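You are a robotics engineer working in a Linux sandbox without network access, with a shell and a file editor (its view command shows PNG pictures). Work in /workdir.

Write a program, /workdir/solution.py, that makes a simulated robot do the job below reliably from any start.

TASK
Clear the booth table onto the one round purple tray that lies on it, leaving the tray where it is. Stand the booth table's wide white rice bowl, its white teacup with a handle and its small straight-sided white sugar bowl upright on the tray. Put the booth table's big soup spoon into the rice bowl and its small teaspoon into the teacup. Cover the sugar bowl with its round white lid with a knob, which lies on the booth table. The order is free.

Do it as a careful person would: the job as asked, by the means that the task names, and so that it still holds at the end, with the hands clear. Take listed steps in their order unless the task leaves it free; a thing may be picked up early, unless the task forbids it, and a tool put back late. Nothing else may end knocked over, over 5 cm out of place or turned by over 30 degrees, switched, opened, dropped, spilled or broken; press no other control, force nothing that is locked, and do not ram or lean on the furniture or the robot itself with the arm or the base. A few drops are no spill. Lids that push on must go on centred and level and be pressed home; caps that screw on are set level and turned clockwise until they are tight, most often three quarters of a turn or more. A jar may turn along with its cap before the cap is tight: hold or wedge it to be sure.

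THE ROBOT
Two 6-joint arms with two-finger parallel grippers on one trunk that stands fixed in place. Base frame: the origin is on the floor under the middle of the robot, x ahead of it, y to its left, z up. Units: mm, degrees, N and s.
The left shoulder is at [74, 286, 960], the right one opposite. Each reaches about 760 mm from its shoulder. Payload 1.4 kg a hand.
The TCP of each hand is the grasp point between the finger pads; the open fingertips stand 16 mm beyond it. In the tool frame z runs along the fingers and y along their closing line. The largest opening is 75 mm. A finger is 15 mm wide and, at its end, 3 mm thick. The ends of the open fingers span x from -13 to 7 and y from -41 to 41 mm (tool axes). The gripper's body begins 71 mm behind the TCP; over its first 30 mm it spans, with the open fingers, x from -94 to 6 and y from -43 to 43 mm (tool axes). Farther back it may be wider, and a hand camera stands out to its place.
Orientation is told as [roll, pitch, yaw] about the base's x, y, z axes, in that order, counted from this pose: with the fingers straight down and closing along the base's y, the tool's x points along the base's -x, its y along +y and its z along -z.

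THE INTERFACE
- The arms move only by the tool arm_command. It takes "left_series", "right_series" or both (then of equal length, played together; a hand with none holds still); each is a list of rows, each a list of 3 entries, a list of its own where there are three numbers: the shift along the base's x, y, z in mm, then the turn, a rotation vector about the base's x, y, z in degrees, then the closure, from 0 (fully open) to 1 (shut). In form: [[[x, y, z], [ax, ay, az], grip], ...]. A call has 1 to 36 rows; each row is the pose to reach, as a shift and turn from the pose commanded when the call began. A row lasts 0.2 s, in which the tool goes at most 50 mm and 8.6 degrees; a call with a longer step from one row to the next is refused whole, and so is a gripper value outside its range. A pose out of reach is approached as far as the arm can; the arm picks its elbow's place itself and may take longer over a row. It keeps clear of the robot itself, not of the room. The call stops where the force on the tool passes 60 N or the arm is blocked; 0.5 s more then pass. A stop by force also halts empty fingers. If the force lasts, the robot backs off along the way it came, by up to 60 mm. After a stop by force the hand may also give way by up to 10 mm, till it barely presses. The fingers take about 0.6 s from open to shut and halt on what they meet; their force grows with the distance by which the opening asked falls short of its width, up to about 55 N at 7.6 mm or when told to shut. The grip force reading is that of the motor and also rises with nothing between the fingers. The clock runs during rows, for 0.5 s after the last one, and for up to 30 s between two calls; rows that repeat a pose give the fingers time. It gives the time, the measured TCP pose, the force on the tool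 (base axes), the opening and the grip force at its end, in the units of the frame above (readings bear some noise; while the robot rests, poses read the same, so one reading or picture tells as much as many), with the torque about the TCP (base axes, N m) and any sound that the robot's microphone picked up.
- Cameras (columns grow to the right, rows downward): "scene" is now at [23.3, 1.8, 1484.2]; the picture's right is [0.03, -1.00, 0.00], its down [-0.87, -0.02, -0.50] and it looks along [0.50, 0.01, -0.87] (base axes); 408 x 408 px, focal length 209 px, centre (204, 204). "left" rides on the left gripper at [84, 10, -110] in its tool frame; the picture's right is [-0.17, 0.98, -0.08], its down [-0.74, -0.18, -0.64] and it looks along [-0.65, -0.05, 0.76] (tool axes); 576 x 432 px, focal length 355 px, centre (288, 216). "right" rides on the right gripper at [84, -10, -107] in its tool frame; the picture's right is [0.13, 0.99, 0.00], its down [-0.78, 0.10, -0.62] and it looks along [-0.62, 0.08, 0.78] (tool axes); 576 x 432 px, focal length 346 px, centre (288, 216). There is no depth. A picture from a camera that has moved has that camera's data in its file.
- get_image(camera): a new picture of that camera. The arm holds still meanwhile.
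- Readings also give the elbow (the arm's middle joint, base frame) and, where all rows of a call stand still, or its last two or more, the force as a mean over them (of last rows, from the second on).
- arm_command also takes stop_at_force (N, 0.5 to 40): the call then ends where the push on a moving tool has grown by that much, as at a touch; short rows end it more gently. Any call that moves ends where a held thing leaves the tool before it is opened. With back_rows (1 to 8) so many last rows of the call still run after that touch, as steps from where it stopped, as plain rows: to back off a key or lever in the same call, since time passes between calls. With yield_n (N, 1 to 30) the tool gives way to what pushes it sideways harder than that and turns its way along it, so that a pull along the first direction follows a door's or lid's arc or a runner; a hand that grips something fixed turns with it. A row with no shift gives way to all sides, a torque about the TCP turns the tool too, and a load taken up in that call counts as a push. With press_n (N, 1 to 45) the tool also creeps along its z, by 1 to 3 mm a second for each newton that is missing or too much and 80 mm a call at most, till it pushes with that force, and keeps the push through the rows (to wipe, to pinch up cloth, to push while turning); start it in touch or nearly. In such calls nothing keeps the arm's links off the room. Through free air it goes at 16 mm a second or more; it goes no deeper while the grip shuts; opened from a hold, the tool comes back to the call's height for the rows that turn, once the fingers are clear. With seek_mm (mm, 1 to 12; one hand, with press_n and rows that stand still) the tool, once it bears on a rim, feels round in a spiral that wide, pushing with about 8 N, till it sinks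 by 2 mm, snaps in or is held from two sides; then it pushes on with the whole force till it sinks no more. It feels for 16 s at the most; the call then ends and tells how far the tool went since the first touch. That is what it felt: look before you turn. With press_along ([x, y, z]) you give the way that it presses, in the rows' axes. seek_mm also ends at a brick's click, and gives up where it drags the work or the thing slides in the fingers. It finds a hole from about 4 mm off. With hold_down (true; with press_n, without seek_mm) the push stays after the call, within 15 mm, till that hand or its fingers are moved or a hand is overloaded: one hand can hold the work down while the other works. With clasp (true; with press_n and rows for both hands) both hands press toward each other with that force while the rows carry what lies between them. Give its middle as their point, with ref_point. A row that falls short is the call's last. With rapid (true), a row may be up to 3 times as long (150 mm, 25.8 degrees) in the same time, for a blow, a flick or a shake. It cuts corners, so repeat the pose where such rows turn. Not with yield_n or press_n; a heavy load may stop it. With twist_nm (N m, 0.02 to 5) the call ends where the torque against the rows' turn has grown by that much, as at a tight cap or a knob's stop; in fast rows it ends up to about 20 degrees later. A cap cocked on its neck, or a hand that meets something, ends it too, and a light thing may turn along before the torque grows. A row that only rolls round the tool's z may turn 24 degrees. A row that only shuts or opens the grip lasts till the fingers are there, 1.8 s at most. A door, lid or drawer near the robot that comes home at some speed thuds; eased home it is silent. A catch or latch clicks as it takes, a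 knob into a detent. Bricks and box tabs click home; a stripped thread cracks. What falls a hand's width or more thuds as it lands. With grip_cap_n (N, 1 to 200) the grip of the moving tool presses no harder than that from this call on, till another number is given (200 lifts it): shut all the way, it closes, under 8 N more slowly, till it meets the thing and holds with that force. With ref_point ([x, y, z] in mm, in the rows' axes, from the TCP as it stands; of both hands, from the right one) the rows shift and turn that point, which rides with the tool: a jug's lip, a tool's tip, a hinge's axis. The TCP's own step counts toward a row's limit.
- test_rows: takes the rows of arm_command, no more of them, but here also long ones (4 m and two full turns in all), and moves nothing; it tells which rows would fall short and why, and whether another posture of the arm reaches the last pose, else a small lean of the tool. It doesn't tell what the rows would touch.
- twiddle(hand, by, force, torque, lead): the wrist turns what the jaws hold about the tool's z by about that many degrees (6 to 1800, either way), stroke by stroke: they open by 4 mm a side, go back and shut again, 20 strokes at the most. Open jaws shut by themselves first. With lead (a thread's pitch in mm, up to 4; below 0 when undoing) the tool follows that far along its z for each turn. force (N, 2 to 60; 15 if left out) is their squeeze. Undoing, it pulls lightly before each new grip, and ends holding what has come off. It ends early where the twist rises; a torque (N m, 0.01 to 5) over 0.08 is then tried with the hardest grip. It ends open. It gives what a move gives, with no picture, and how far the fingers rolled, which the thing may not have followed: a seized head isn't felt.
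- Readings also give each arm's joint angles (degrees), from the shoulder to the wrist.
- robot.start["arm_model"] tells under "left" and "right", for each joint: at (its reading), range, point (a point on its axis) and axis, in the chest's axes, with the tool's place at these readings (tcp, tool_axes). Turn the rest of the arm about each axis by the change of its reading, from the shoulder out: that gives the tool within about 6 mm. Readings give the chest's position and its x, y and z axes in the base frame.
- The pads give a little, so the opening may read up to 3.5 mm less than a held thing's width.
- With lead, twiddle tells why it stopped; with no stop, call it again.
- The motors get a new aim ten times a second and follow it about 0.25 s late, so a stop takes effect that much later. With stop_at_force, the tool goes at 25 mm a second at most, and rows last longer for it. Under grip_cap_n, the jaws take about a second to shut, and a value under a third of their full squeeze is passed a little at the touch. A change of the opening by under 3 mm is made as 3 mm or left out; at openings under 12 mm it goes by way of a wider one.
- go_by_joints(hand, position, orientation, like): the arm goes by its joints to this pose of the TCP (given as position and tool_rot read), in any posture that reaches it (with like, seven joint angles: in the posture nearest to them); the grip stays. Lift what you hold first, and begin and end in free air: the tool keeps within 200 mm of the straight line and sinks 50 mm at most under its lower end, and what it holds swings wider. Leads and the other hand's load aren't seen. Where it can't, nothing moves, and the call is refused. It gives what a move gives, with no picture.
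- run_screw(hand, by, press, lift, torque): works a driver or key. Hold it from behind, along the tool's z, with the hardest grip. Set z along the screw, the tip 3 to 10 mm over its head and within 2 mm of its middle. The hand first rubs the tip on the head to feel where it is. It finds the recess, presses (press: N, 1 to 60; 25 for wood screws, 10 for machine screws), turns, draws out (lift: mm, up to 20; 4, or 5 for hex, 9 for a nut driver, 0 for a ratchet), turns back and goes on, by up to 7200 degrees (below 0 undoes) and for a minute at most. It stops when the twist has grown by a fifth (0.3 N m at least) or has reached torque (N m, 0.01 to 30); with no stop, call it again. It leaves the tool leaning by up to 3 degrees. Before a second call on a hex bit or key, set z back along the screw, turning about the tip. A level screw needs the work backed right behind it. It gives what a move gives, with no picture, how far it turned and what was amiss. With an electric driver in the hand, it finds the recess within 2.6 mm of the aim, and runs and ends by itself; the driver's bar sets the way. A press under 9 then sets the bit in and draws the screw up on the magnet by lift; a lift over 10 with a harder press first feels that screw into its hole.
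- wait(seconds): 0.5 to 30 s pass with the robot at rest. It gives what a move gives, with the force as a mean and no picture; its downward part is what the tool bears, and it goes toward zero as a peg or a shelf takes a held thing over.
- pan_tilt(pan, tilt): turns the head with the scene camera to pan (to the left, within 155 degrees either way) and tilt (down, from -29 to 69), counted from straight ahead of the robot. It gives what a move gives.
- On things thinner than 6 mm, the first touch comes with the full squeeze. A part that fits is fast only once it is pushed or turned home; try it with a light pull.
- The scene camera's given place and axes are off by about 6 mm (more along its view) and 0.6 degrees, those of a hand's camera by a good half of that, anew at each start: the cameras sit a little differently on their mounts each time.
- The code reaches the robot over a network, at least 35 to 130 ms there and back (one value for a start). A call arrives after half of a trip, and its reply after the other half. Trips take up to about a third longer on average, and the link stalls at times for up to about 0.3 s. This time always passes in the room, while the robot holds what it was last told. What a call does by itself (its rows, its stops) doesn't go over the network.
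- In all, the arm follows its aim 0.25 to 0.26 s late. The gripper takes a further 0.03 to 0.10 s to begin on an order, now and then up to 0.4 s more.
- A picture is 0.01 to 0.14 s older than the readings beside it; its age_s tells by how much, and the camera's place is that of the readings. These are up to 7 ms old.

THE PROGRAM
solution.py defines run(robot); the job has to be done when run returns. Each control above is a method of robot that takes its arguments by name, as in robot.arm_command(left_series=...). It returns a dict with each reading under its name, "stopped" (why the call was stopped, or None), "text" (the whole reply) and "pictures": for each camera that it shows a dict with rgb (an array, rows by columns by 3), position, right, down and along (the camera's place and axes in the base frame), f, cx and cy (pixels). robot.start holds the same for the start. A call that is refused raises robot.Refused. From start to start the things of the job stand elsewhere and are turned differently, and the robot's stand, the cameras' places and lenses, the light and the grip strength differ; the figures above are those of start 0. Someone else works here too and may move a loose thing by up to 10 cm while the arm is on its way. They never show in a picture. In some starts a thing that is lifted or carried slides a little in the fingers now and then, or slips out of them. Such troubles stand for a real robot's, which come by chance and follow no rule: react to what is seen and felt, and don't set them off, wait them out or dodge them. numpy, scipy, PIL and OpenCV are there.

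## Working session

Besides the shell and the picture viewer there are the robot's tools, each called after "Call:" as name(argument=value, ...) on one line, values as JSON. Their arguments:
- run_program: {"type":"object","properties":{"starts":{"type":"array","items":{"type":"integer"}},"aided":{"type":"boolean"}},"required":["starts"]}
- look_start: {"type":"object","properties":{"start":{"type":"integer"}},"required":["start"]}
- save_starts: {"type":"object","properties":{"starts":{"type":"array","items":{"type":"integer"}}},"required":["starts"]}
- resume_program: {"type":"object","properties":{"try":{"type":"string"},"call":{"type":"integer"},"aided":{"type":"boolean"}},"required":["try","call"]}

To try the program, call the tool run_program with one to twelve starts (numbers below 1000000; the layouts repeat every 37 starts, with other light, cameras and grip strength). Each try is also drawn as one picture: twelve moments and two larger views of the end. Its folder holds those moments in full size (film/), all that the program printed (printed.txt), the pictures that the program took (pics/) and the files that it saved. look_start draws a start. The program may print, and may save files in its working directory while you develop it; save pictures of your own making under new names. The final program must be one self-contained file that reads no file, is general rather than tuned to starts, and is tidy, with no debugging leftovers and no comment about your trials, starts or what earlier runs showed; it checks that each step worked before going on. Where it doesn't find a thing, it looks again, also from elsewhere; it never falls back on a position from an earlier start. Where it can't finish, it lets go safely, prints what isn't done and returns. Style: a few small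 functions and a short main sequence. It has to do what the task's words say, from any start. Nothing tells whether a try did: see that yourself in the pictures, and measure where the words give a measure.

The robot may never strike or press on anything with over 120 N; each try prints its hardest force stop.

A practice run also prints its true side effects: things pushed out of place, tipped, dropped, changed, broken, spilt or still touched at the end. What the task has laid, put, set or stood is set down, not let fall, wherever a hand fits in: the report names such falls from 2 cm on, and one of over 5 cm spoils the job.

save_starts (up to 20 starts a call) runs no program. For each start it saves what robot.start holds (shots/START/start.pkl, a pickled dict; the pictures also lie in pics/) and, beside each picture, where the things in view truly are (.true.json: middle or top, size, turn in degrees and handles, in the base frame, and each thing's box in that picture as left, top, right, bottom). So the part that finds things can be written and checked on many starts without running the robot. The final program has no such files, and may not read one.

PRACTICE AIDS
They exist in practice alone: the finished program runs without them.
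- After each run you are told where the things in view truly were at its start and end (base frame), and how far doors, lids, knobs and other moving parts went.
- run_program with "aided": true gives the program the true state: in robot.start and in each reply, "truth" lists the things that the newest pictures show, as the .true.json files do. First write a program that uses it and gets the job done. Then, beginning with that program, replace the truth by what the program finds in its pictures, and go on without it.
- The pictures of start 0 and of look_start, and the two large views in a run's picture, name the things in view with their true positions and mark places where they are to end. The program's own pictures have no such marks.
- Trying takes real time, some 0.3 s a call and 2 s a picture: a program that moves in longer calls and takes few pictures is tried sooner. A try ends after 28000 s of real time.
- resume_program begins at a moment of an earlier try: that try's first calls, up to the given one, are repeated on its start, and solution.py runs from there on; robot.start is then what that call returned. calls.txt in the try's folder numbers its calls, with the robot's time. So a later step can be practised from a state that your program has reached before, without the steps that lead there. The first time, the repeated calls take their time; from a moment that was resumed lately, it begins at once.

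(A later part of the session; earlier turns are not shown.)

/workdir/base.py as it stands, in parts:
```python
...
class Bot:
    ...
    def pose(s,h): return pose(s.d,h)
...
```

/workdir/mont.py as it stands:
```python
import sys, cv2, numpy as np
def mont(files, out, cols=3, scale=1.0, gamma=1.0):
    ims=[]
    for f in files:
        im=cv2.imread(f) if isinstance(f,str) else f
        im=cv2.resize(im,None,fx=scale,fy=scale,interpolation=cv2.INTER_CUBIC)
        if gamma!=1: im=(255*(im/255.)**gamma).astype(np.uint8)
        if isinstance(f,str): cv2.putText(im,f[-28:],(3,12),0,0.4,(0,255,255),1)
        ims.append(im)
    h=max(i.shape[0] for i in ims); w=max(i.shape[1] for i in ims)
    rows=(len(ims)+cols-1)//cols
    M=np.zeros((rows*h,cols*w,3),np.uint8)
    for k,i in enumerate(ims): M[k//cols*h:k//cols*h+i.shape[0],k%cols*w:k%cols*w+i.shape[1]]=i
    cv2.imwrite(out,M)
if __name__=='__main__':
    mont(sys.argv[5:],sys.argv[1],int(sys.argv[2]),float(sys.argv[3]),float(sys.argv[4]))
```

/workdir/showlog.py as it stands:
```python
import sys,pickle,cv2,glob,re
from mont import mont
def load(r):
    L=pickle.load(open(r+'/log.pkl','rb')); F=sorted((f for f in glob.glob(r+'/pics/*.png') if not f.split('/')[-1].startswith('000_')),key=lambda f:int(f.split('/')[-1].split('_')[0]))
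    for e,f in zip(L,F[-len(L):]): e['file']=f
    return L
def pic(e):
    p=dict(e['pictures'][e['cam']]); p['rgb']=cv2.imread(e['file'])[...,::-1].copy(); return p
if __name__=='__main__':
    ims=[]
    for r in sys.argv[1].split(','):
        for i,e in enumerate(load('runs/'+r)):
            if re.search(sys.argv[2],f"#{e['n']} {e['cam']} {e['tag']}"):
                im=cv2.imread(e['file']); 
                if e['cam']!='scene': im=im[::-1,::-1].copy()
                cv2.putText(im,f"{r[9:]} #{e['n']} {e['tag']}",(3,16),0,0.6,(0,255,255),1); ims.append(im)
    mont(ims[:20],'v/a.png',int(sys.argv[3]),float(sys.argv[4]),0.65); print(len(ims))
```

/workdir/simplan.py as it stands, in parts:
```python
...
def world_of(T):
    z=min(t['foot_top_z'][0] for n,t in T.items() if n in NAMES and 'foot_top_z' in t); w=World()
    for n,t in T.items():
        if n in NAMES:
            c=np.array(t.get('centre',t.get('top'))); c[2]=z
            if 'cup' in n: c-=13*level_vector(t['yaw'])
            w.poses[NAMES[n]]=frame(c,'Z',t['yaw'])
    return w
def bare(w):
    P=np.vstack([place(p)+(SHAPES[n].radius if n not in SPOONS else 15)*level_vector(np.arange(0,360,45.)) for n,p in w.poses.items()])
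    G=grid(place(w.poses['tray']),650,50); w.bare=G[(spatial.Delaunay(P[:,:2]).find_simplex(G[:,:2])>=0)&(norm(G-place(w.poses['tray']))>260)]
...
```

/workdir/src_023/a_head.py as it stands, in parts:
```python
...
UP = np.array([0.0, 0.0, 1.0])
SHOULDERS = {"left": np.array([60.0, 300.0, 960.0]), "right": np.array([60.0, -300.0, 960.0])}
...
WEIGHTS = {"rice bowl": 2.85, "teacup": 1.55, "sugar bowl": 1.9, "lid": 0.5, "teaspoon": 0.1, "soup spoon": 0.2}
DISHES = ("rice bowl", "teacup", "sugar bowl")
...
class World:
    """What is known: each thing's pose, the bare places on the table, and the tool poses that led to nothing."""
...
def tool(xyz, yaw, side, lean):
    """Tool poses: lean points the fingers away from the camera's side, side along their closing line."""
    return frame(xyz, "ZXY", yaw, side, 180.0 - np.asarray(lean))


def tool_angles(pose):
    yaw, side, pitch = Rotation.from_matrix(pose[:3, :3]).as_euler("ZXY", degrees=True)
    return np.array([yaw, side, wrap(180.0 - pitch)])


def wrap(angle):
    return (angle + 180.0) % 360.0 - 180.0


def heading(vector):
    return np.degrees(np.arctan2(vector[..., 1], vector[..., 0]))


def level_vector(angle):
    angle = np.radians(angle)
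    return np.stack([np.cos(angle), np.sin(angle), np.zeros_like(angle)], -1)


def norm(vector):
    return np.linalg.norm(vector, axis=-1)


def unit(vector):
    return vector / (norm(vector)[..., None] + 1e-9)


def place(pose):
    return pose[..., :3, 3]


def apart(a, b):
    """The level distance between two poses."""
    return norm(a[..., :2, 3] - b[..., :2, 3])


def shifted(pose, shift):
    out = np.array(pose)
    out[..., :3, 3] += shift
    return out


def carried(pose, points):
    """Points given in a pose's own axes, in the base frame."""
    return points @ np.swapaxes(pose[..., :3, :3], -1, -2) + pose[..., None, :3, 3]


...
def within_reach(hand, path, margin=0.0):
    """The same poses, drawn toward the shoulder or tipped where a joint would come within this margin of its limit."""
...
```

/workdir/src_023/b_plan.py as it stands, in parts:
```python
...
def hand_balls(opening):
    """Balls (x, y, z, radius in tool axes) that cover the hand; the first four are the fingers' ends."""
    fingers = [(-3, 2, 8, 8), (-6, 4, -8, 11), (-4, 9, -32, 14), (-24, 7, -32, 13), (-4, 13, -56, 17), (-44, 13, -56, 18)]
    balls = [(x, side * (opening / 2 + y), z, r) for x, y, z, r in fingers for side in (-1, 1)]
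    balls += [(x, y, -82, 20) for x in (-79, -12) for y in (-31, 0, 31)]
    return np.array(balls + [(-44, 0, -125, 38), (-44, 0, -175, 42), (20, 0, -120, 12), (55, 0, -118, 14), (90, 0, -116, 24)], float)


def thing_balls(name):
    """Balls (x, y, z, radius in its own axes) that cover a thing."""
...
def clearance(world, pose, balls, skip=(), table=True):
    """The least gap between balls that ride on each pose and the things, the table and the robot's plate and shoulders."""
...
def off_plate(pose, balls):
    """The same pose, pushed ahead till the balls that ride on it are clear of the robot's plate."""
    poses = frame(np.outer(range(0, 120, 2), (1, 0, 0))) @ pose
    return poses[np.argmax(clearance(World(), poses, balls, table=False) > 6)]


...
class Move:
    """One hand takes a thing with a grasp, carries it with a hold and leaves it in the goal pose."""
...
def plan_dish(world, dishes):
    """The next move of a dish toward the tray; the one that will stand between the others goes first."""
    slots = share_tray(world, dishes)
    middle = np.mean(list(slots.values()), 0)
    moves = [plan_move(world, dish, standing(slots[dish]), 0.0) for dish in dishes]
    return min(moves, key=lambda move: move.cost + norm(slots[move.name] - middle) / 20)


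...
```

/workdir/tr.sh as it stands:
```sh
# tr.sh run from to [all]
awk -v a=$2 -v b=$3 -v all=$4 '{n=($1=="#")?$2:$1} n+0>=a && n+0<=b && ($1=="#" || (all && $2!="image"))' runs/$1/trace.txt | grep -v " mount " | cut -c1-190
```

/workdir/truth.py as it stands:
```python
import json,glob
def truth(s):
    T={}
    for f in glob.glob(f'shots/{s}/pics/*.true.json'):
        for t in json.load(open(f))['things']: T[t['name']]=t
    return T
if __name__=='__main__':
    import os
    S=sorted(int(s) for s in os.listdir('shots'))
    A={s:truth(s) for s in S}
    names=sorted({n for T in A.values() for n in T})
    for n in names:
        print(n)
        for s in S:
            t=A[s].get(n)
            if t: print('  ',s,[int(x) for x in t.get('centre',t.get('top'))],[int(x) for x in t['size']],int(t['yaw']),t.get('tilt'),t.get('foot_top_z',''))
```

```bash
cd /workdir && cat src/e_job.py
```

```text
# ---------------------------------------------------------------- looking about

class Booth:
    """The robot, its arms, what it knows of the table and how far it has got."""

    def __init__(self, robot):
        self.robot, self.world, self.done, self.tries = robot, World(), set(), Counter()
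        self.facing = robot.start["head pan, tilt"][0]
        self.arms = {hand: Arm(robot, hand) for hand in SHOULDERS}
        self.arm, self.overview, self.head_tray, self.head_errors = self.arms["right"], None, None, []

    def park(self, arm):
        """Lifts an arm out of the way of the head's view and of the other arm."""
        side = np.sign(SHOULDERS[arm.hand][1])
        toward = max(side * self.facing, 0)
        way = np.clip(self.facing + side * (70 + toward), -135, 135)
        rest = tool(SHOULDERS[arm.hand] + (370 + 2 * toward) * level_vector(way) + 120 * UP, way, 0, 30)
        if apart(arm.aim, rest) > 30:
            self.arm = arm
            arm.travel(self.world, rest)

    def use(self, hand):
        """Parks all arms but the named one."""
        for arm in self.arms.values():
            if arm.hand != hand:
                self.park(arm)
        self.arm = self.arms.get(hand, self.arm)
        return self.arm


def work_area(world, step):
    """Points at the table's height round the tray that a hand can reach."""
    points = grid(place(world.poses["tray"]), 760, step)
    return points[np.min([norm((points - shoulder)[:, :2]) for shoulder in SHOULDERS.values()], 0) < 760]


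def bare_places(world):
    """The places beside the tray that lie between things on the table, and so on the table too."""
    ring = level_vector(np.arange(0, 360, 45.0))
    corners = np.vstack([place(pose) + ring * getattr(SHAPES[name], "radius", 15) for name, pose in world.poses.items()])
    points = work_area(world, 50)
    inside = spatial.Delaunay(np.vstack([corners, world.bare])[:, :2]).find_simplex(points[:, :2], tol=0.01) >= 0
    return points[inside & (norm(points - place(world.poses["tray"])) > 260)]


def look_for_tray(booth):
    """Turns the head till it sees the tray; gives the picture and the tray's place in it."""
    for pan, tilt in ((0, 60), (0, 50), (40, 55), (-40, 55)):
        booth.robot.pan_tilt(pan=booth.facing + pan, tilt=tilt)
        picture = booth.robot.get_image(camera="scene")["pictures"]["scene"]
        view = View(picture, [hull for arm in booth.arms.values() for hull in arm.hulls()])
        score, tray = find_tray(view)
        if score > LEAST_SPOT:
            return view, place(tray)
    raise Failed("the tray is not in sight")


def survey(booth):
    """Looks from the head for the tray, the open dishes and whatever has no known place.
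    The head's camera is taken to be off by as much as the hands have so far seen things elsewhere."""
    world = booth.world
    booth.use(None)
    if booth.overview:
        booth.head_errors.append(place(world.poses["tray"]) - booth.head_tray)
    booth.overview, booth.head_tray = look_for_tray(booth)
    error = np.median(booth.head_errors or [np.zeros(3)], 0)
    say("   head error", error)
    booth.overview.eye += error
    tray = frame(booth.head_tray + error)
    world.shift(place(tray) - place(world.poses.setdefault("tray", tray)))
    spot_dishes(booth)
    world.poses.update(share_spots(booth, [name for name in HOMES if name not in world.poses]))
    world.bare = bare_places(world)


def share_spots(booth, names):
    """The poses of those of the things that the head's picture shows, no two at one spot."""
    points = work_area(booth.world, 5)
    options = [likely_spots(booth.overview, booth.world, name, points, 3) + [(LEAST_SPOT, None)] for name in names]

    def worth(choice):
        poses = [pose for _, pose in choice if pose is not None]
        return sum(score for score, _ in choice) - sum(apart(a, b) < 50 for a, b in itertools.combinations(poses, 2))

    best = max(itertools.product(*options), key=worth)
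    for name, (score, pose) in zip(names, best): note("survey", name, score, pose)
    return {name: pose for name, (_, pose) in zip(names, best) if pose is not None}


def spot_dishes(booth):
    """Notes where the open dishes are and which of them stand on the tray's floor."""
    world = booth.world
    names = [dish for name, dish in HOMES.items() if not world.is_raised(name)]
    before = {name: world.poses.pop(name, np.eye(4)) for name in names}
    booth.done -= set(names)
    for name, pose in share_spots(booth, names).items():
        out = apart(pose, world.poses["tray"])
        world.poses[name] = frame(place(pose) + TRAY_FLOOR * UP * (out < SHAPES["tray"].rim), "Z", heading(before[name][:3, 0]))
        if out < TRAY_FLAT:
            booth.done.add(name)


def look(booth, point, hands=tuple(SHOULDERS), like=None):
    """A picture of a point from the hand that sees it best, if possible turned like the given pose."""
    arms = [booth.arms[hand] for hand in hands]
    for arm in arms:
        arm.opening = arm.opening and MAX_OPENING
    plans = {arm.hand: plan_look(booth.world, arm.hand, arm.sight, arm.balls(), point, like) for arm in arms}
    hand = min(plans, key=lambda hand: plans[hand][0] + 0.2 * (hand != booth.arm.hand))
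    if not np.isfinite(plans[hand][0]):
        raise Failed("no hand can look there")
    arm = booth.use(hand)
    arm.travel(booth.world, plans[hand][1])
    return arm.view()


def believed(name, found, leeway=1.0, view=None):
    """The pose that a search has found, if the picture bears it out."""
    score, pose = found
    note("observe", name, score, pose, view)
    if score < leeway * LEAST_SCORE[name]:
        raise Failed("the %s is not where it should be" % name)
    return pose


def observe(world, view, name, reach):
    """Finds a round thing at rest in a hand's picture and brings the world in line."""
    known = world.poses[name]
    shift = top_of(name, believed(name, find(view, name, known, reach), view=view)) - top_of(name, known)
    world.shift(shift if norm(shift[:2]) < 28 or name == "tray" else shift * UP)
    world.poses[name] = shifted(known, shift)


def observe_spoon(world, view, name, leeway):
    """Finds a spoon on the table in a hand's picture, unless the other spoon's outline suits it better."""
    near = shifted(world.poses[name], (world.table - world.poses[name][2, 3]) * UP)
    found = {spoon: find(view, spoon, near, 51) for spoon in SPOONS if spoon == name or not world.is_raised(spoon)}
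    pose = believed(name, found[name], leeway, view=view)
    shown = max(found, key=lambda spoon: found[spoon][0] * SHAPES[spoon].length ** 0.25 * (apart(found[spoon][1], pose) < 35))
    world.poses[shown] = frame(place(found[shown][1]), "Z", heading(found[shown][1][:3, 0]))
    if shown != name:
        del world.poses[name]
        raise Failed("the %s lies where the %s should be" % (shown, name))


def observe_inside(world, view, name):
    """Finds a spoon in its dish in a hand's picture."""
    observe(world, view, HOMES[name], 36)
    world.poses[name] = believed(name, find_inside(view, name, world.poses[HOMES[name]]), 0.9, view=view)


def inspect(booth, name, hands=tuple(SHOULDERS), like=None, leeway=1.0):
    """Looks at a resting thing from above and notes its pose; a spoon that is seen in its dish is done."""
    world = booth.world
    view = look(booth, top_of(name, world.poses[name]), hands, like)
    if name == "lid" and world.is_raised(name) and is_open(view, world.poses["sugar bowl"]):
        raise Failed("the sugar bowl is open")
    if name not in SPOONS:
        observe(world, view, name, 60)
    elif world.is_raised(name):
        observe_inside(world, view, name)
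        booth.done.add(name)
    else:
        observe_spoon(world, view, name, leeway)
    if name == "teacup":
        score, turned = turn_by_handle(view, world.poses[name])
        note("handle", name, score, turned)
        if like is None or score > LEAST_HANDLE:
            world.poses[name] = turned


def places_to_try(booth, name):
    """Where a thing was, the likely spots in the head's picture, its dish, and then spots in wide pictures from the hands."""
    world = booth.world
    if name in world.poses:
        yield world.poses[name]
    yield from (pose for _, pose in likely_spots(booth.overview, world, name, work_area(world, 5), 3))
    if name in HOMES:
        yield shifted(world.poses[HOMES[name]], LID_SEAT * UP)
    for out, swing in ((270, 0), (400, 45), (400, -45), (650, 30), (650, -30), (600, 0)):
        middle = out * level_vector(heading(place(world.poses["tray"])) + swing) + world.table * UP
        with suppress(Failed):
            view = look(booth, middle + 120 * UP)
            yield from (pose for score, pose in likely_spots(view, world, name, grid(middle, 260, 5), 2) if score > 0.25)


def locate(booth, name):
    """Has a hand look at one place after another till it sees the thing."""
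    world = booth.world
    for pose in places_to_try(booth, name):
        world.poses[name] = pose
        with suppress(Failed):
            inspect(booth, name, leeway=1.0 if norm(world.bare - place(pose)).min(initial=999) < 120 else 1.2)
            others = [other for other in world.poses if other not in (name, "tray", HOMES.get(name))]
            if name in booth.done or all(apart(world.poses[name], world.poses[other]) > 40 for other in others):
                return
        world.poses.pop(name, None)
        world.failed.append(booth.arm.bound_for)
    booth.tries[name] += MAX_TRIES // 2
    raise Failed("the %s is nowhere to be seen" % name)


def sight_goal(booth, move):
    """The goal as the moving hand sees it, by the tray or dish that the thing goes to."""
    world, base = booth.world, HOMES.get(move.name, "tray")
    offset = place(move.goal) - place(world.poses[base])
    point = top_of(base, world.poses[base]) + (0.6 * offset if base == "tray" else 0)
    observe(world, look(booth, point, [move.hand], move.goal @ move.hold), base, 36)
    return shifted(move.goal, place(world.poses[base]) + offset - place(move.goal))


# ---------------------------------------------------------------- taking and leaving

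def reach_round(world, arm, move):
    """Lines the fingers up over a rim or the lid's knob and lowers them round it."""
    name, known = move.name, world.poses[move.name]
    grasp = known @ move.grasp
    arm.travel(world, stand_off(world, arm.hand, shifted(grasp, 42 * UP), hand_balls(arm.opening), name))
    view = arm.view()
    seen = believed(name, find(view, name, known, 30, close=True), 0.85, view=view)
    grasp[:3, 3] = place(seen @ move.grasp)
    arm.ease(shifted(grasp, 30 * UP), 0.4)
    view = arm.view()
    grasp[:3, 3] = place(believed(name, find_again(view, name, seen), CLOSE_UP, view=view) @ move.grasp)
    if apart(arm.pose, grasp) > 3:
        arm.settle(shifted(grasp, 24 * UP))
    arm.ease(grasp)


def reach_spoon(world, arm, move):
    """Lines the fingers up over a handle and lowers them till they meet the table."""
    name, known = move.name, world.poses[move.name]
    arm.travel(world, shifted(known @ move.grasp, 32 * UP))
    view, pinch = arm.view(), carried(move.hold, np.array([(-3, 0, 10)]))
    pose = believed(name, find(view, name, known, 24, close=True), CLOSE_UP, view=view)
    seen, expected = carried(np.array([pose, known]), pinch)[:, 0] - view.eye

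    def grasp_at(higher):
        """The grasp on the line of view, with the table so much higher than supposed."""
        along, across, _ = (seen * (expected[2] + higher) / seen[2] - expected) @ known[:3, :3]
        return known @ frame((np.clip(along, -12, 12), across, higher)) @ move.grasp

    grasp = grasp_at(0.0)
    for _ in range(2):
        if not arm.touch_down(grasp, 28):
            raise Failed("the fingers did not meet the table at the %s" % name)
        tried, grasp = grasp, grasp_at((arm.pose - known @ move.grasp)[2, 3] + 1 - arm.width / 2 * abs(grasp[2, 1]))
        say("   touch", place(grasp) - place(tried))
        if apart(tried, grasp) < 6:
            break


def take(booth, move):
    """Brings the open fingers round a thing, grips it and lifts it."""
    world, arm, name = booth.world, booth.arm, move.name
    arm.move, arm.opening = move, KNOB_OPENING if name == "lid" else GRASP_OPENING
    (reach_spoon if name in SPOONS else reach_round)(world, arm, move)
    arm.grip(0)
    note("gripped %.1f" % arm.width, name, 0, arm.pose @ np.linalg.inv(move.hold))
    if not arm.holds():
        raise Failed("the fingers missed the %s" % name)
    lies = arm.pose @ np.linalg.inv(move.hold)
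    world.poses[name], arm.weight = frame(place(lies), "Z", heading(lies[:3, 0])), WEIGHTS[name]
    arm.ease(shifted(off_plate(shifted(arm.pose, 60 * UP), arm.balls()), -36 * UP))


def true_hold(arm, view, name, hold):
    """The hold on a round thing as the picture shows it."""
    pinch = carried(hold, np.array([(-3.0, 0.0, 8.0)]))[0]
    score, pose = find_tipped(view, name, arm.pose @ np.linalg.inv(hold), pinch, 6)
    note("held", name, score, pose, view)
    return np.linalg.inv(pose) @ arm.pose if score > CLOSE_UP * LEAST_SCORE[name] else hold


def leaving_pose(arm, hold, goal, near):
    """The tool pose, about as near is turned, that brings the held thing's foot to the goal and as level as can be."""
    hangs = near @ np.linalg.inv(hold)
    tilt = tilt_between(hangs, goal)
    for most in (12.0, 8.0, 4.0, 0.0):
        pose = stepped(hangs, place(goal) - place(hangs), unit(tilt) * min(norm(tilt), most)) @ hold
        if np.isfinite(strain(arm.hand, shifted(pose, 15 * UP))):
            break
    return pose


def set_down(booth, move, goal):
    """Stands or lays the held thing on the tray or the table."""
    arm, target = booth.arm, goal @ move.hold
    arm.travel(booth.world, shifted(target, (34 + 5 * arm.weight) * UP))
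    if move.name not in SPOONS:
        target = leaving_pose(arm, true_hold(arm, arm.view(), move.name, move.hold), goal, target)
    arm.ease(shifted(target, 30 * UP))
    if not arm.touch_down(target, 32):
        raise Failed("the %s met nothing to stand on" % move.name)
    booth.world.poses[move.name] = goal
    note("down", move.name, 0, arm.pose @ np.linalg.inv(move.hold))
    arm.let_go(40 * UP)


def put_in(booth, move, goal):
    """Lowers the held spoon into its dish, leaves it leaning on the rim and sees that it is there."""
    world, arm, target = booth.world, booth.arm, goal @ move.hold
    arm.travel(world, shifted(target, 70 * UP))
    note("goal", move.name, 0, goal)
    arm.settle(shifted(target, 55 * UP))
    arm.ease(shifted(target, 30 * UP))
    touched = arm.touch_down(target, 20)
    note("down %s" % touched, move.name, 0, arm.pose @ np.linalg.inv(move.hold), arm.view())
    world.poses[move.name] = goal
    arm.let_go(-40 * arm.pose[:3, 2])
    inspect(booth, move.name)


def line_up_lid(arm, move, bowl):
    """Brings the held lid over the sugar bowl's rim, both in one picture; gives the bowl's pose and the tool's at the seat."""
    hold, name = move.hold, "sugar bowl"
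    for first, height in ((True, 22), (False, 13)):
        view = arm.view()
        hold = true_hold(arm, view, "lid", hold)
        view.hide(carried(arm.pose @ np.linalg.inv(hold), lid_hull()))
        bowl = believed(name, find(view, name, bowl, 30, close=True) if first else find_again(view, name, bowl), CLOSE_UP, view=view)
        target = leaving_pose(arm, hold, bowl @ frame(LID_SEAT * UP), move.goal @ move.hold)
        target = shifted(target, (arm.pose - target)[2, 3] * (bowl[:3, 2] - UP))
        arm.settle(shifted(target, height * UP))
    return bowl, target


def put_on(booth, move, goal):
    """Sets the held lid on the sugar bowl, jiggles it into the rim and sees that it lies there."""
    world, arm = booth.world, booth.arm
    arm.travel(world, stand_off(world, arm.hand, shifted(goal @ move.hold, 48 * UP), arm.balls(), "lid"))
    bowl, target = line_up_lid(arm, move, shifted(goal, -LID_SEAT * UP))
    lid_at(arm, target)
    arm.ease(target, 0.1)
    lid_at(arm, target)
    arm.weight = 0.0
    for wide in (3.5, 7.0):
        for aside in [0 * UP, *wide * level_vector(np.arange(0, 360, 60.0)), 0 * UP]:
            arm.ease(shifted(target, aside + np.clip((arm.pose - target)[2, 3] - 5, -8, -2) * UP), 0.1)
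            lid_at(arm, target)
        if (arm.pose - target)[2, 3] < 2.5:
            break
    world.shift(place(bowl) - place(world.poses["sugar bowl"]))
    world.poses["lid"] = frame(place(bowl) + LID_SEAT * UP)
    arm.let_go(28 * UP)
    view = arm.view()
    score, lid = find_tipped(view, "lid", bowl @ frame(LID_SEAT * UP), SHAPES["lid"].height * UP, 15)
    rise = np.linalg.inv(bowl @ frame(LID_SEAT * UP)) @ lid
    gape = rise[2, 3] + SHAPES["lid"].rim * norm(rise[2, :2])
    note("seated", "lid", score, lid, view)
    say("   lid gape %.1f score %.2f" % (gape, score), place(rise), np.subtract(SPY.show("lid")[0], SPY.show("sugar bowl")[0]) if SPY.T else "")
    if score < CLOSE_UP * LEAST_SCORE["lid"] or gape > 5 or norm(rise[:2, 3]) > 11:
        raise Failed("the lid does not lie in the sugar bowl's rim")


def carry_out(booth, move):
    """Looks at the thing and at its goal with the hand that moves it, takes it and leaves it."""
    world, name, planned = booth.world, move.name, booth.world.poses[move.name]
    goal = sight_goal(booth, move) if move.final and name not in SPOONS and not world.is_raised(name) else None
    inspect(booth, name, [move.hand], planned @ move.grasp)
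    if apart(planned, world.poses[name]) > 40 or norm(turn_between(planned, world.poses[name])) > 25:
        raise Failed("the %s has moved" % name)
    take(booth, move)
    if goal is None:
        goal = shifted(move.goal, place(world.poses[name]) - place(planned @ move.grasp @ np.linalg.inv(move.hold)))
    if name in DISHES or not move.final:
        set_down(booth, move, goal)
    elif name in SPOONS:
        put_in(booth, move, sight_goal(booth, move))
    else:
        put_on(booth, move, goal)


def note_slip(world, arm):
    """A thing that has left the fingers may lie where it was or at its dish, if the hand is there; else its place is unknown."""
    name, lies = arm.move.name, arm.pose @ np.linalg.inv(arm.move.hold)
    if name in HOMES and apart(lies, world.poses[HOMES[name]]) < 60:
        world.poses[name] = shifted(world.poses[HOMES[name]], LID_SEAT * UP)
    elif apart(lies, world.poses[name]) > 40:
        del world.poses[name]


def recover(booth):
    """After a step has failed: puts back what the hand still holds, else lowers it where it is, and lifts the hand."""
    world, arm = booth.world, booth.arm
    world.failed.append(arm.bound_for)
    with suppress(Failed):
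        if arm.holds():
            set_down(booth, arm.move, world.poses[arm.move.name])
    with suppress(Failed):
        if arm.holds():
            arm.touch_down(arm.pose, arm.pose[2, 3] - world.table)
    if arm.weight and not arm.holds():
        note_slip(world, arm)
    with suppress(Failed):
        arm.let_go(30 * UP)


# ---------------------------------------------------------------- the job

def next_move(booth):
    """The next move that the job needs, or None: the dishes first, then the lid and the spoons."""
    world = booth.world
    left = [name for name in JOB if name not in booth.done and booth.tries[name] < MAX_TRIES
            and (name in DISHES or HOMES[name] in booth.done)]
    dishes = [name for name in left if name in DISHES]
    if not left:
        return None
    if not dishes:
        name = left[0]
        locate(booth, name)
        return next_move(booth) if name in booth.done else plan_move(world, name, *seats_in(name, world.poses[HOMES[name]]))
    for name in dishes:
        if name not in world.poses or (name == "teacup" and not booth.tries):
            locate(booth, name)
    return plan_dish(world, dishes)


def step(booth):
    """Looks the table over and moves one thing; tells whether there was any to move."""
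    survey(booth)
    move = next_move(booth)
    if move is None:
        return False
    booth.tries[move.name] += 1
    say("MOVE", move.name, move.hand, "%.1f" % move.cost, "" if move.final else "RELAY", tool_angles(booth.world.poses[move.name] @ move.grasp), tool_angles(move.goal @ move.hold))
    if not np.isfinite(move.cost):
        raise Failed("no hand can move the %s" % move.name)
    carry_out(booth, move)
    if move.final and move.name in HOMES:
        booth.done.add(move.name)
    return True


def run(robot):
    booth = Booth(robot)
    for _ in range(MAX_STEPS):
        try:
            if not step(booth):
                break
        except Failed as trouble:
            say("Trouble:", trouble)
            recover(booth)
    for name in JOB:
        if name not in booth.done:
            print("Not done: the %s is not %s the %s." % (name, "in" if name in SPOONS else "on", HOMES.get(name, "tray")))
```

```bash
cd /workdir && cat simplan.py lab.py; ls runs | tail -30; ls shots
```

```text
import sys,time,json
exec(open('src/a_head.py').read()+open('src/b_plan.py').read())
from truth import truth
NAMES={'used rice bowl':'rice bowl','used teacup':'teacup','sugar bowl':'sugar bowl','sugar bowl lid':'lid','used soup spoon':'soup spoon','teaspoon':'teaspoon','tray':'tray','serving tray':'tray'}
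def world_of(T):
    z=min(t['foot_top_z'][0] for n,t in T.items() if n in NAMES and 'foot_top_z' in t); w=World()
    for n,t in T.items():
        if n in NAMES:
            c=np.array(t.get('centre',t.get('top'))); c[2]=z
            if 'cup' in n: c-=13*level_vector(t['yaw'])
            w.poses[NAMES[n]]=frame(c,'Z',t['yaw'])
    return w
def bare(w):
    P=np.vstack([place(p)+(SHAPES[n].radius if n not in SPOONS else 15)*level_vector(np.arange(0,360,45.)) for n,p in w.poses.items()])
    G=grid(place(w.poses['tray']),650,50); w.bare=G[(spatial.Delaunay(P[:,:2]).find_simplex(G[:,:2])>=0)&(norm(G-place(w.poses['tray']))>260)]
def desc(h,T): 
    a=tool_angles(T); o=place(T)-SHOULDERS[h]
    return 'r%d yaw%d side%d lean%d el%d'%(norm(o[:2]),wrap(a[0]-heading(o)),a[1],a[2],joints_of(h,T)[2])
def sim(w,verbose=True):
    todo=list(DISHES)+list(HOMES); worst=0; relays=0
    for it in range(14):
        if not todo: break
        d=[n for n in todo if n in DISHES]
        m=plan_dish(w,d) if d else plan_move(w,todo[0],*seats_in(todo[0],w.poses[HOMES[todo[0]]]))
        if verbose or m.cost>5: print('   %-10s %-5s %5.1f %s | %s | %s | %d'%(m.name,m.hand,m.cost,'' if m.final else 'RELAY',desc(m.hand,w.poses[m.name]@m.grasp)+' at%d skew%d'%(m.hold[0,3],norm(turn_between(m.grasp,m.hold))),desc(m.hand,m.goal@m.hold),apart(m.goal,w.poses['tray'])))
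        worst=max(worst,m.cost)
        if not np.isfinite(m.cost): break
        w.poses[m.name]=m.goal
        if m.final: todo.remove(m.name)
        else: relays+=1
    return worst,relays,todo
if __name__=='__main__':
    T=tool([400,100,800],30,10,20); print(np.abs(pose_of('left',joints_of('left',T))-T).max(),tool_angles(T))
    for s in eval(sys.argv[1]):
        T={}
        for k in (s,s+37,s+74): T.update(truth(k))
        if s==15: T['sugar bowl lid']={'centre':[259,-746,769],'yaw':-2}
        if s==19: T['teaspoon']={'centre':[560,200,769],'yaw':-2}
        w=world_of(T); bare(w); t=time.time()
        try: print(s,sim(w,len(sys.argv)>2),'%.1fs'%(time.time()-t))
        except Failed as e: print(s,e)
import os
os.environ['OMP_NUM_THREADS']=os.environ['OPENBLAS_NUM_THREADS']='1'
import sys,time,glob,re
exec(''.join(open('src/%s.py'%f).read() for f in ('a_head','b_plan','c_arm','d_see','dev')))
from showlog import load,pic
from mont import mont
def hand_pose(e,h=None):
    h=h or e['cam']; return frame(e[h+'_position'],'xyz',*e[h+'_tool_rot'])@tool((0,0,0),0,0,0)
def view_of(e):
    return View(pic(e),hand_hulls(hand_pose(e),e[e['cam']+'_grip_width']) if e['cam']!='scene' else (),e.get('error',0.0))
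def draw(v,items,text='',k=1,mask=True):
    im=(255*np.clip((v.rgb[...,::-1]-4)/np.percentile(v.rgb,99.5),0,1)**0.65).astype(np.uint8).copy()
    if mask: im[(cv2.dilate(v.shown,np.ones((2,2)))>v.shown)]=(255,0,255)
    im=cv2.resize(im,None,fx=k,fy=k,interpolation=cv2.INTER_CUBIC)
    for n,P,col in items:
        o=outline_in(v,n,P,1,0) if isinstance(n,str) else n; p=carried(P,o[:,:3]); t=o[:,3:6]@P[:3,:3].T; p=p+o[:,6:7]*unit(np.cross(p-v.eye,t))
        for a,b in (v.pixels(p)+0.5)*k-0.5:
            if abs(a)<5000 and abs(b)<5000: cv2.circle(im,(int(round(a*16)),int(round(b*16))),20,col,-1,cv2.LINE_AA,4)
    if v.light.shape[0]!=v.light.shape[1]: im=im[::-1,::-1].copy()
    cv2.putText(im,text,(3,18),0,0.65,(0,255,255),2); return im
def tilt(P): return np.degrees(np.arccos(min(P[2,2],1)))
RUNS=sorted(glob.glob('runs/008_*'),key=lambda r:int(r.split('start')[1]))
def zoom(v,items,text,k=3,half=(110,100)):
    im=draw(v,items,'',k,False); c=v.pixels(np.mean([top_of(n,P) for n,P,_ in items],0)[None])[0]
    c=(np.array(v.light.shape[::-1])-c)*k; im=cv2.copyMakeBorder(im,600,600,600,600,0); x,y=(c+600).astype(int)
    im=im[y-half[1]*k:y+half[1]*k,x-half[0]*k:x+half[0]*k].copy(); cv2.putText(im,text,(3,18),0,0.65,(0,255,255),2); return im
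017_start2
017_start3
017_start9
018_start3
018_start38
018_start47
018_start9
019_start0
020_start3
020_start38
020_start47
020_start9
021_start15
021_start19
021_start20
021_start38
021_start47
021_start9
022_start21
022_start24
022_start26
022_start43
022_start44
022_start50
023_start10
023_start16
023_start22
023_start25
023_start61
023_start62
0
1
10
11
12
13
14
15
16
17
18
19
2
20
21
22
23
24
25
26
3
37
4
46
5
52
6
7
74
8
83
89
9
```

```bash
cd /workdir && cat > t_bend.py <<'EOF'
import os
os.environ['OMP_NUM_THREADS']=os.environ['OPENBLAS_NUM_THREADS']='1'
from simplan import *
import pickle
def cases():
    out=[]
    for s in range(27):
        T={}
        for k in (s,s+37,s+74): T.update(truth(k))
        if s==15: T['sugar bowl lid']={'centre':[259,-746,769],'yaw':-2}
        if s==19: T['teaspoon']={'centre':[560,200,769],'yaw':-2}
        w=world_of(T); bare(w); todo=list(DISHES)
        try:
          for it in range(6):
            if not todo: break
            m=plan_dish(w,todo)
            out.append((s,dict(w.poses),w.bare,m.__dict__))
            w.poses[m.name]=m.goal
            if m.final: todo.remove(m.name)
        except Exception as e: print(s,repr(e))
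    return out
if __name__=='__main__':
    pickle.dump(cases(),open('cases.pkl','wb'))
EOF
time python3 t_bend.py
```

```text
real	8m1.101s
user	6m48.240s
sys	1m8.711s
```

```bash
cd /workdir && cat > t_bend2.py <<'EOF'
import os
os.environ['OMP_NUM_THREADS']=os.environ['OPENBLAS_NUM_THREADS']='1'
from simplan import *
import pickle
def arc(hand, start, end, height, *bends):
    def terms(pose):
        offset = place(pose) - SHOULDERS[hand]
        yaw, side, lean = tool_angles(pose)
        return np.array([heading(offset), norm(offset[:2]), pose[2, 3], wrap(yaw - heading(offset)), side, lean])
    corners = np.array([terms(start), terms(start), terms(end), terms(end)])
    corners[1:3, 2] = np.maximum(corners[1:3, 2], height)
    way = np.vstack([np.linspace(corners[k], corners[k + 1], count) for k, count in enumerate((16, 48, 16))])
    points = SHOULDERS[hand] * (1, 1, 0) + way[:, 1:2] * level_vector(way[:, 0]) + way[:, 2:3] * UP
    points += np.outer(np.interp(range(len(way)), (16, 26, 53, 63), (0, *bends, 0)), unit(np.cross(UP, points[-1] - points[0])))
    from_ends = np.minimum(norm(points - points[0]), norm(points - points[-1]))
    margin = np.outer(np.minimum(from_ends / 60, 1), (0, 0, 11, 3, 3, 0))
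    return within_reach(hand, tool(points, way[:, 0] + way[:, 3], way[:, 4], way[:, 5]), margin)
def lack(world,path,balls,load):
    gaps=clearance(world,path,balls,(load,))
    wanted=np.min([gaps[k]-3+apart(path,path[k])/2 for k in (0,-1)],0).clip(max=22)
    return ((wanted - gaps) / np.maximum(wanted - 3, 8)).max()
R=[]
for s,poses,b,m in pickle.load(open('cases.pkl','rb')):
    m=Move(**m); w=World(poses,b); wt=WEIGHTS[m.name]
    load = np.vstack([thing_balls(m.name) - (0, 0, sag, 0) for sag in (0, 7 * wt)])
    balls=np.vstack([hand_balls(6), np.column_stack([carried(np.linalg.inv(m.hold), load[:, :3]), load[:, 3]])])
    a=shifted(off_plate(shifted(poses[m.name]@m.hold,60*UP),balls),(-36+5*wt)*UP); e=off_plate(shifted(m.goal@m.hold,(34+5*wt)*UP),balls)
    H=np.arange(min(a[2,3],e[2,3]),1101,10.); row=[]
    for B in ([(0,0)],[(x,x) for x in (0,-40,40,-80,80,-120,120)],list(itertools.product((0,-50,50,-110,110),repeat=2))):
        t=time.time()
        for way in sorted(((h,*x) for h in H for x in B),key=lambda y:y[0]+(abs(y[1])+abs(y[2]))/8):
            p=arc(m.hand,a,e,*way)
            if lack(w,p,balls,m.name)<0.05: break
        f=p@np.linalg.inv(m.hold)
        row+=[(f[:,2,3]).max()-w.table-5*wt]
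    R.append(row); print(s,m.name,np.round(row),way[1:],'%.1fs'%(time.time()-t))
R=np.array(R); print(R.mean(0),(R>80).mean(0))
EOF
time python3 t_bend2.py | tail -50
```

```text
10 teacup [94. 94. 94.] (0, 0) 0.6s
11 rice bowl [64. 64. 64.] (0, 0) 0.3s
11 sugar bowl [94. 54. 54.] (-50, -110) 0.3s
11 teacup [94. 64. 94.] (0, 0) 0.6s
12 sugar bowl [54. 54. 54.] (0, 0) 0.2s
12 rice bowl [104.  64.  64.] (0, 110) 0.4s
12 teacup [94. 94. 94.] (0, 0) 0.6s
13 sugar bowl [54. 54. 54.] (0, 0) 0.2s
13 rice bowl [104.  84.  84.] (50, 110) 0.6s
13 teacup [94. 54. 54.] (0, -110) 0.3s
14 teacup [54. 54. 54.] (0, 0) 0.2s
14 sugar bowl [54. 54. 54.] (0, 0) 0.2s
14 rice bowl [94. 64. 64.] (0, 50) 0.3s
15 sugar bowl [54. 54. 54.] (0, 0) 0.2s
15 rice bowl [104.  64.  64.] (50, 50) 0.4s
15 teacup [94. 94. 94.] (0, 0) 0.6s
16 teacup [54. 54. 54.] (0, 0) 0.2s
16 sugar bowl [54. 54. 54.] (0, 0) 0.2s
16 rice bowl [104. 104. 104.] (0, 0) 0.7s
17 sugar bowl [54. 54. 54.] (0, 0) 0.2s
17 rice bowl [64. 64. 64.] (0, 0) 0.3s
17 teacup [84. 54. 64.] (-50, -50) 0.4s
18 teacup [54. 54. 54.] (0, 0) 0.2s
18 rice bowl [64. 64. 64.] (0, 0) 0.3s
18 sugar bowl [54. 54. 54.] (0, 0) 0.2s
19 sugar bowl [54. 54. 54.] (0, 0) 0.2s
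19 teacup [54. 54. 54.] (0, 0) 0.2s
19 rice bowl [64. 64. 64.] (0, 0) 0.3s
20 sugar bowl [54. 54. 54.] (0, 0) 0.2s
20 teacup [94. 94. 94.] (0, 0) 0.6s
20 rice bowl [104.  64.  64.] (110, 110) 0.6s
21 sugar bowl [54. 54. 54.] (0, 0) 0.2s
21 teacup [94. 54. 54.] (0, 50) 0.2s
21 rice bowl [64. 64. 64.] (0, 0) 0.3s
22 sugar bowl [54. 54. 54.] (0, 0) 0.2s
22 rice bowl [104.  64.  64.] (50, 110) 0.5s
22 teacup [94. 54. 54.] (0, -110) 0.3s
23 sugar bowl [54. 54. 54.] (0, 0) 0.2s
23 teacup [94. 64. 64.] (0, -110) 0.4s
23 rice bowl [64. 64. 64.] (0, 0) 0.3s
24 sugar bowl [54. 54. 54.] (0, 0) 0.2s
24 teacup [54. 54. 54.] (0, 0) 0.2s
24 rice bowl [64. 64. 64.] (0, 0) 0.3s
25 sugar bowl [74. 74. 54.] (-50, 0) 0.2s
25 rice bowl [104.  64.  64.] (50, 110) 0.5s
25 teacup [94. 54. 54.] (-110, -110) 0.4s
26 sugar bowl [54. 54. 54.] (0, 0) 0.2s
26 teacup [94. 54. 64.] (-50, -50) 0.4s
26 rice bowl [94. 94. 94.] (0, 0) 0.5s
[76.8403753  65.35889382 66.59346172] [0.48148148 0.19753086 0.22222222]
real	0m39.577s
user	0m39.345s
sys	0m0.064s
```

```bash
cd /workdir && bash tr.sh 023_start25 0 45 1 | head -90; cat t_pick.py showlog.py; grep -n "image scene" runs/023_start25/trace.txt | cut -c1-100
```

```text
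1 4.8 l 19 [-149.3  584.7   67.4] [107.8, 681.1, 1076.6] [0.1, -29.5, 83.3] F [0.6, 0.5, 0.5] w 74.9 0.1 
2 7.6 r 11 [ -27.3 -155.8   69.2] [227.5, -628.9, 1076.7] [0.3, -29.1, -63.1] F [2.0, -5.3, 2.7] w 74.9 0.0 
# 4    head error [0. 0. 0.]
#   4 survey sugar bowl 0.79 [375.7   2.6 764.9] yaw 0 tilt [0. 0.] ([381.0, 8.0, 792.0], 39.0, 0, [759.0, 824.0])
#   4 survey teacup 0.68 [463.8  82.3 763.4] yaw 0 tilt [0. 0.] ([478.0, 80.0, 790.0], -24.0, 0, [759.0, 821.0])
#   4 survey rice bowl 0.64 [ 523.6 -187.   762.4] yaw 0 tilt [0. 0.] ([523.0, -177.0, 789.0], 110.0, 0, [759.0, 819.0])
#   4 survey lid 0.66 [ 605.6 -350.   750.4] yaw 0 tilt [0. 0.] ([604.0, -336.0, 778.0], 39.0, 0, [760.0, 796.0])
#   4 survey teaspoon 0.50 [392.3 146.4 739.4] yaw 27 tilt [0. 0.] ([391.0, 146.0, 766.0], 29.0, 0, [759.0, 773.0])
#   4 survey soup spoon 0.56 [482.3 211.4 741.4] yaw -36 tilt [0. 0.] ([493.0, 211.0, 768.0], -37.0, 0, [759.0, 778.0])
5 18.3 r 19 [ 243.3  638.5 -136.6] [471.4, 3.9, 932.2] [-1.2, 29.3, -75.4] F [2.6, 0.5, -0.4] w 74.9 0.2 
#   6 observe teacup 0.81 [470.4  92.6 797.1] yaw 0 tilt [1.7 1.6] ([478.0, 80.0, 790.0], -24.0, 0, [759.0, 821.0])
#   6 handle teacup 0.76 [471.2  91.7 797.1] yaw -24 tilt [0. 0.] ([478.0, 80.0, 790.0], -24.0, 0, [759.0, 821.0])
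# 6 MOVE sugar bowl right 1.4  [-0.  8. 42.] [-0.  8. 42.]
7 29.3 r 13 [ 148.2 -152.   -22.2] [614.1, -142.8, 910.0] [21.9, -26.9, -11.2] F [10.5, 1.9, 0.4] w 74.9 0.0 
#   8 observe tray 0.62 [798.  -79.8 783.7] yaw -0 tilt [ 1.8 -1.2] ([791.0, -78.0, 773.0], 131.0, 0, [759.0, 788.0])
9 32.8 r 9 [-266.7  108.1   68.7] [352.9, -35.1, 987.3] [10.0, -9.5, -1.8] F [6.7, 5.1, 1.6] w 74.9 0.1 
#   10 observe sugar bowl 0.81 [383.8  19.4 801.1] yaw -0 tilt [ 1.9 -1.9] ([381.0, 8.0, 792.0], 39.0, 0, [759.0, 824.0])
11 35.5 r 6 [ -29.6   91.  -111.7] [320.9, 54.6, 882.4] [11.5, -41.4, -7.4] F [0.8, 2.2, 2.1] w 35.8 0.0 
#   12 observe sugar bowl 0.74 [376.1  22.6 798.3] yaw -0 tilt [ 4.  -1.6] ([381.0, 8.0, 792.0], 39.0, 0, [759.0, 824.0])
13 38.1 r 6 [ 54.    5.7 -26.4] [373.1, 58.5, 853.9] [10.7, -41.7, -7.1] F [-4.4, -5.3, 1.4] w 35.8 0.0 
#   14 observe sugar bowl 0.63 [378.4  19.9 797.2] yaw -0 tilt [ 4.  -1.8] ([381.0, 8.0, 792.0], 39.0, 0, [759.0, 824.0])
15 40.2 r 4 [ -0.5  -6.6 -11.5] [374.4, 56.0, 847.3] [11.1, -41.5, -7.5] F [-1.0, 1.0, 2.1] w 35.8 0.1 
16 41.8 r 5 [  0.4  -1.  -23.7] [374.2, 55.9, 821.5] [10.5, -41.4, -7.1] F [-1.1, -0.8, 2.2] w 35.8 0.0 
17 43.1 r 3 [0. 0. 0.] [373.7, 56.0, 820.9] [10.7, -41.4, -7.1] F [-0.4, 0.9, 1.2] w 7.4 57.1 
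#   17 gripped 7.4 sugar bowl 0.00 [376.7  18.1 797. ] yaw 0 tilt [0.  0.1] ([379.0, 9.0, 794.0], 38.0, 6, [756.0, 833.0])
18 45.3 r 8 [ 6.5  8.8 45.6] [373.8, 55.5, 845.7] [10.6, -41.1, -7.0] F [0.8, 1.1, -5.2] w 7.4 56.9 
19 47.5 r 17 [ 278.6 -120.7   10.6] [440.0, 51.8, 915.9] [13.5, -43.4, -9.4] F [0.3, 0.0, -0.4] w 0.0 43.9 ['stopped in row 6 (right hand): the held thing left the tool; the commanded pose i
# 20    stayed [-0.2  0.2  0. ]
# 20 Trouble: the right arm stopped: stopped in row 6 (right hand): the held thing left the tool; the commanded pose is now the measured one
21 49.4 r 3 [-0.2  0.2  0. ] [439.7, 52.2, 915.9] [13.5, -43.4, -9.4] F [-0.5, 0.0, 0.7] w 0.0 43.9 
22 50.8 r 3 [0. 0. 0.] [439.6, 52.3, 915.9] [13.5, -43.4, -9.4] F [-0.1, 0.2, 0.2] w 16.0 0.0 
23 52.7 r 7 [ 1.   1.1 40.2] [439.6, 52.5, 946.1] [13.5, -43.4, -9.3] F [-0.7, -0.5, -3.1] w 16.0 0.1 
24 57.6 r 21 [-215.1 -683.9  123.9] [226.1, -631.7, 1072.3] [-0.3, -29.3, -63.3] F [-0.8, 3.5, -5.5] w 16.0 0.1 
# 26    head error [ 7.1 15.8 36.1]
#   survey sugar bowl none
#   26 survey teacup 0.64 [482.8 106.2 795.4] yaw 0 tilt [0. 0.] ([487.0, 86.0, 790.0], -30.0, 0, [759.0, 821.0])
#   26 survey rice bowl 0.64 [ 533.8 -172.1  794.4] yaw 0 tilt [0. 0.] ([523.0, -177.0, 789.0], 110.0, 0, [759.0, 819.0])
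27 65.6 r 17 [ 81.4 551.2 -91.3] [309.9, -81.7, 988.1] [-0.1, 19.5, -74.9] F [2.1, 0.4, 0.4] w 74.9 0.1 
#   28 observe sugar bowl 0.26 [335.4 -37.4 771.3] yaw 0 tilt [-0. -0.] ([357.0, 85.0, 800.0], 27.0, 59, [741.0, 860.0])
29 72.5 r 27 [ 212.3 -188.3    0. ] [518.1, -264.4, 982.0] [1.3, 19.8, 120.5] F [4.0, 1.5, 1.4] w 74.9 0.1 
#   30 observe sugar bowl 0.20 [ 515.9 -268.7  777.2] yaw -0 tilt [ 1.2 -0.3] ([357.0, 85.0, 800.0], 27.0, 59, [741.0, 860.0])
31 80.4 r 32 [-40.9 -54.4   0. ] [478.9, -322.1, 986.1] [-0.7, 19.8, -119.9] F [4.3, -2.1, 1.5] w 74.9 0.1 
#   32 observe sugar bowl 0.16 [ 492.9 -256.3  795.5] yaw -0 tilt [-1.1  1.1] ([357.0, 85.0, 800.0], 27.0, 59, [741.0, 860.0])
33 89.3 r 36 [-221.3  285.6   60.8] [257.9, -38.2, 1048.3] [-9.5, 10.4, 154.8] F [0.1, 2.3, -0.3] w 74.9 0.0 
34 90.3 r 2 [-8.9  3.3  1.7] [249.5, -34.3, 1050.1] [-9.6, 10.3, 162.7] F [1.6, 3.4, 1.7] w 74.9 0.1 
36 97.6 r 30 [ -22.6 -597.4   28.8] [226.9, -629.0, 1077.7] [-0.1, -29.6, -62.9] F [2.1, -5.3, 4.6] w 74.9 0.1 
37 104.4 l 31 [ 167.3 -441.8  -38.2] [275.4, 238.7, 1038.8] [0.2, 30.0, -149.5] F [0.8, -1.9, 2.3] w 74.9 0.0 
39 112.3 l 33 [  75.9 -108.3  -57. ] [352.4, 133.0, 979.4] [0.7, 30.5, 90.4] F [4.1, 0.0, 1.0] w 74.9 0.0 
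#   40 observe sugar bowl 0.26 [356.6  85.  818.1] yaw 0 tilt [-2.  -0.9] ([357.0, 85.0, 800.0], 27.0, 59, [741.0, 860.0])
41 116.0 l 11 [-101.7 -372.2   47.8] [249.5, -241.8, 1032.9] [-23.5, 28.9, 33.5] F [-4.9, 9.9, -4.3] w 74.9 0.0 
43 122.2 l 25 [298.5 497.3   6.6] [548.7, 251.9, 1030.1] [11.1, 29.6, -114.5] F [6.8, -3.7, 3.0] w 74.9 0.1 
45 128.9 l 27 [-440.   425.    40.8] [110.3, 682.2, 1072.3] [0.0, -28.8, 82.6] F [-0.2, 1.1, 0.7] w 74.9 0.1 
#   survey sugar bowl none
#   survey sugar bowl none
#   survey sugar bowl none
#   survey sugar bowl none
#   survey sugar bowl none
#   survey sugar bowl none
#   survey sugar bowl none
#   survey sugar bowl none
#   survey sugar bowl none
#   survey teaspoon none
from lab import *
ims=[]
for a in sys.argv[1].split(','):
    r,ns=a.split(':'); ns=[int(n) for n in ns.split('+')]
    for e in load('runs/'+r):
        if e['n'] in ns:
            k=float(sys.argv[3]); im=draw(view_of(e),[(n,P,(0,255,0) if n!='lid' else (0,0,255)) for n,P,s,w in e['found']],'',k,True)
            cv2.putText(im,f"{r[4:]} #{e['n']} {e['tag']}",(3,14),0,0.5,(0,255,255),1); ims.append(im)
mont(ims[:24],'v/a.png',int(sys.argv[2])); print(len(ims))
import sys,pickle,cv2,glob,re
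from mont import mont
def load(r):
    L=pickle.load(open(r+'/log.pkl','rb')); F=sorted((f for f in glob.glob(r+'/pics/*.png') if not f.split('/')[-1].startswith('000_')),key=lambda f:int(f.split('/')[-1].split('_')[0]))
    for e,f in zip(L,F[-len(L):]): e['file']=f
    return L
def pic(e):
    p=dict(e['pictures'][e['cam']]); p['rgb']=cv2.imread(e['file'])[...,::-1].copy(); return p
if __name__=='__main__':
    ims=[]
    for r in sys.argv[1].split(','):
        for i,e in enumerate(load('runs/'+r)):
            if re.search(sys.argv[2],f"#{e['n']} {e['cam']} {e['tag']}"):
                im=cv2.imread(e['file']); 
                if e['cam']!='scene': im=im[::-1,::-1].copy()
                cv2.putText(im,f"{r[9:]} #{e['n']} {e['tag']}",(3,16),0,0.6,(0,255,255),1); ims.append(im)
    mont(ims[:20],'v/a.png',int(sys.argv[3]),float(sys.argv[4]),0.65); print(len(ims))
3:4 image scene 
45:26 image scene 
96:57 image scene 
142:85 image scene 
188:114 image scene 
211:126 image scene 
256:155 image scene 
276:166 image scene 
324:192 image scene 
394:232 image scene 
414:243 image scene 
444:260 image scene 
481:284 image scene 
562:338 image scene 
624:378 image scene 
```

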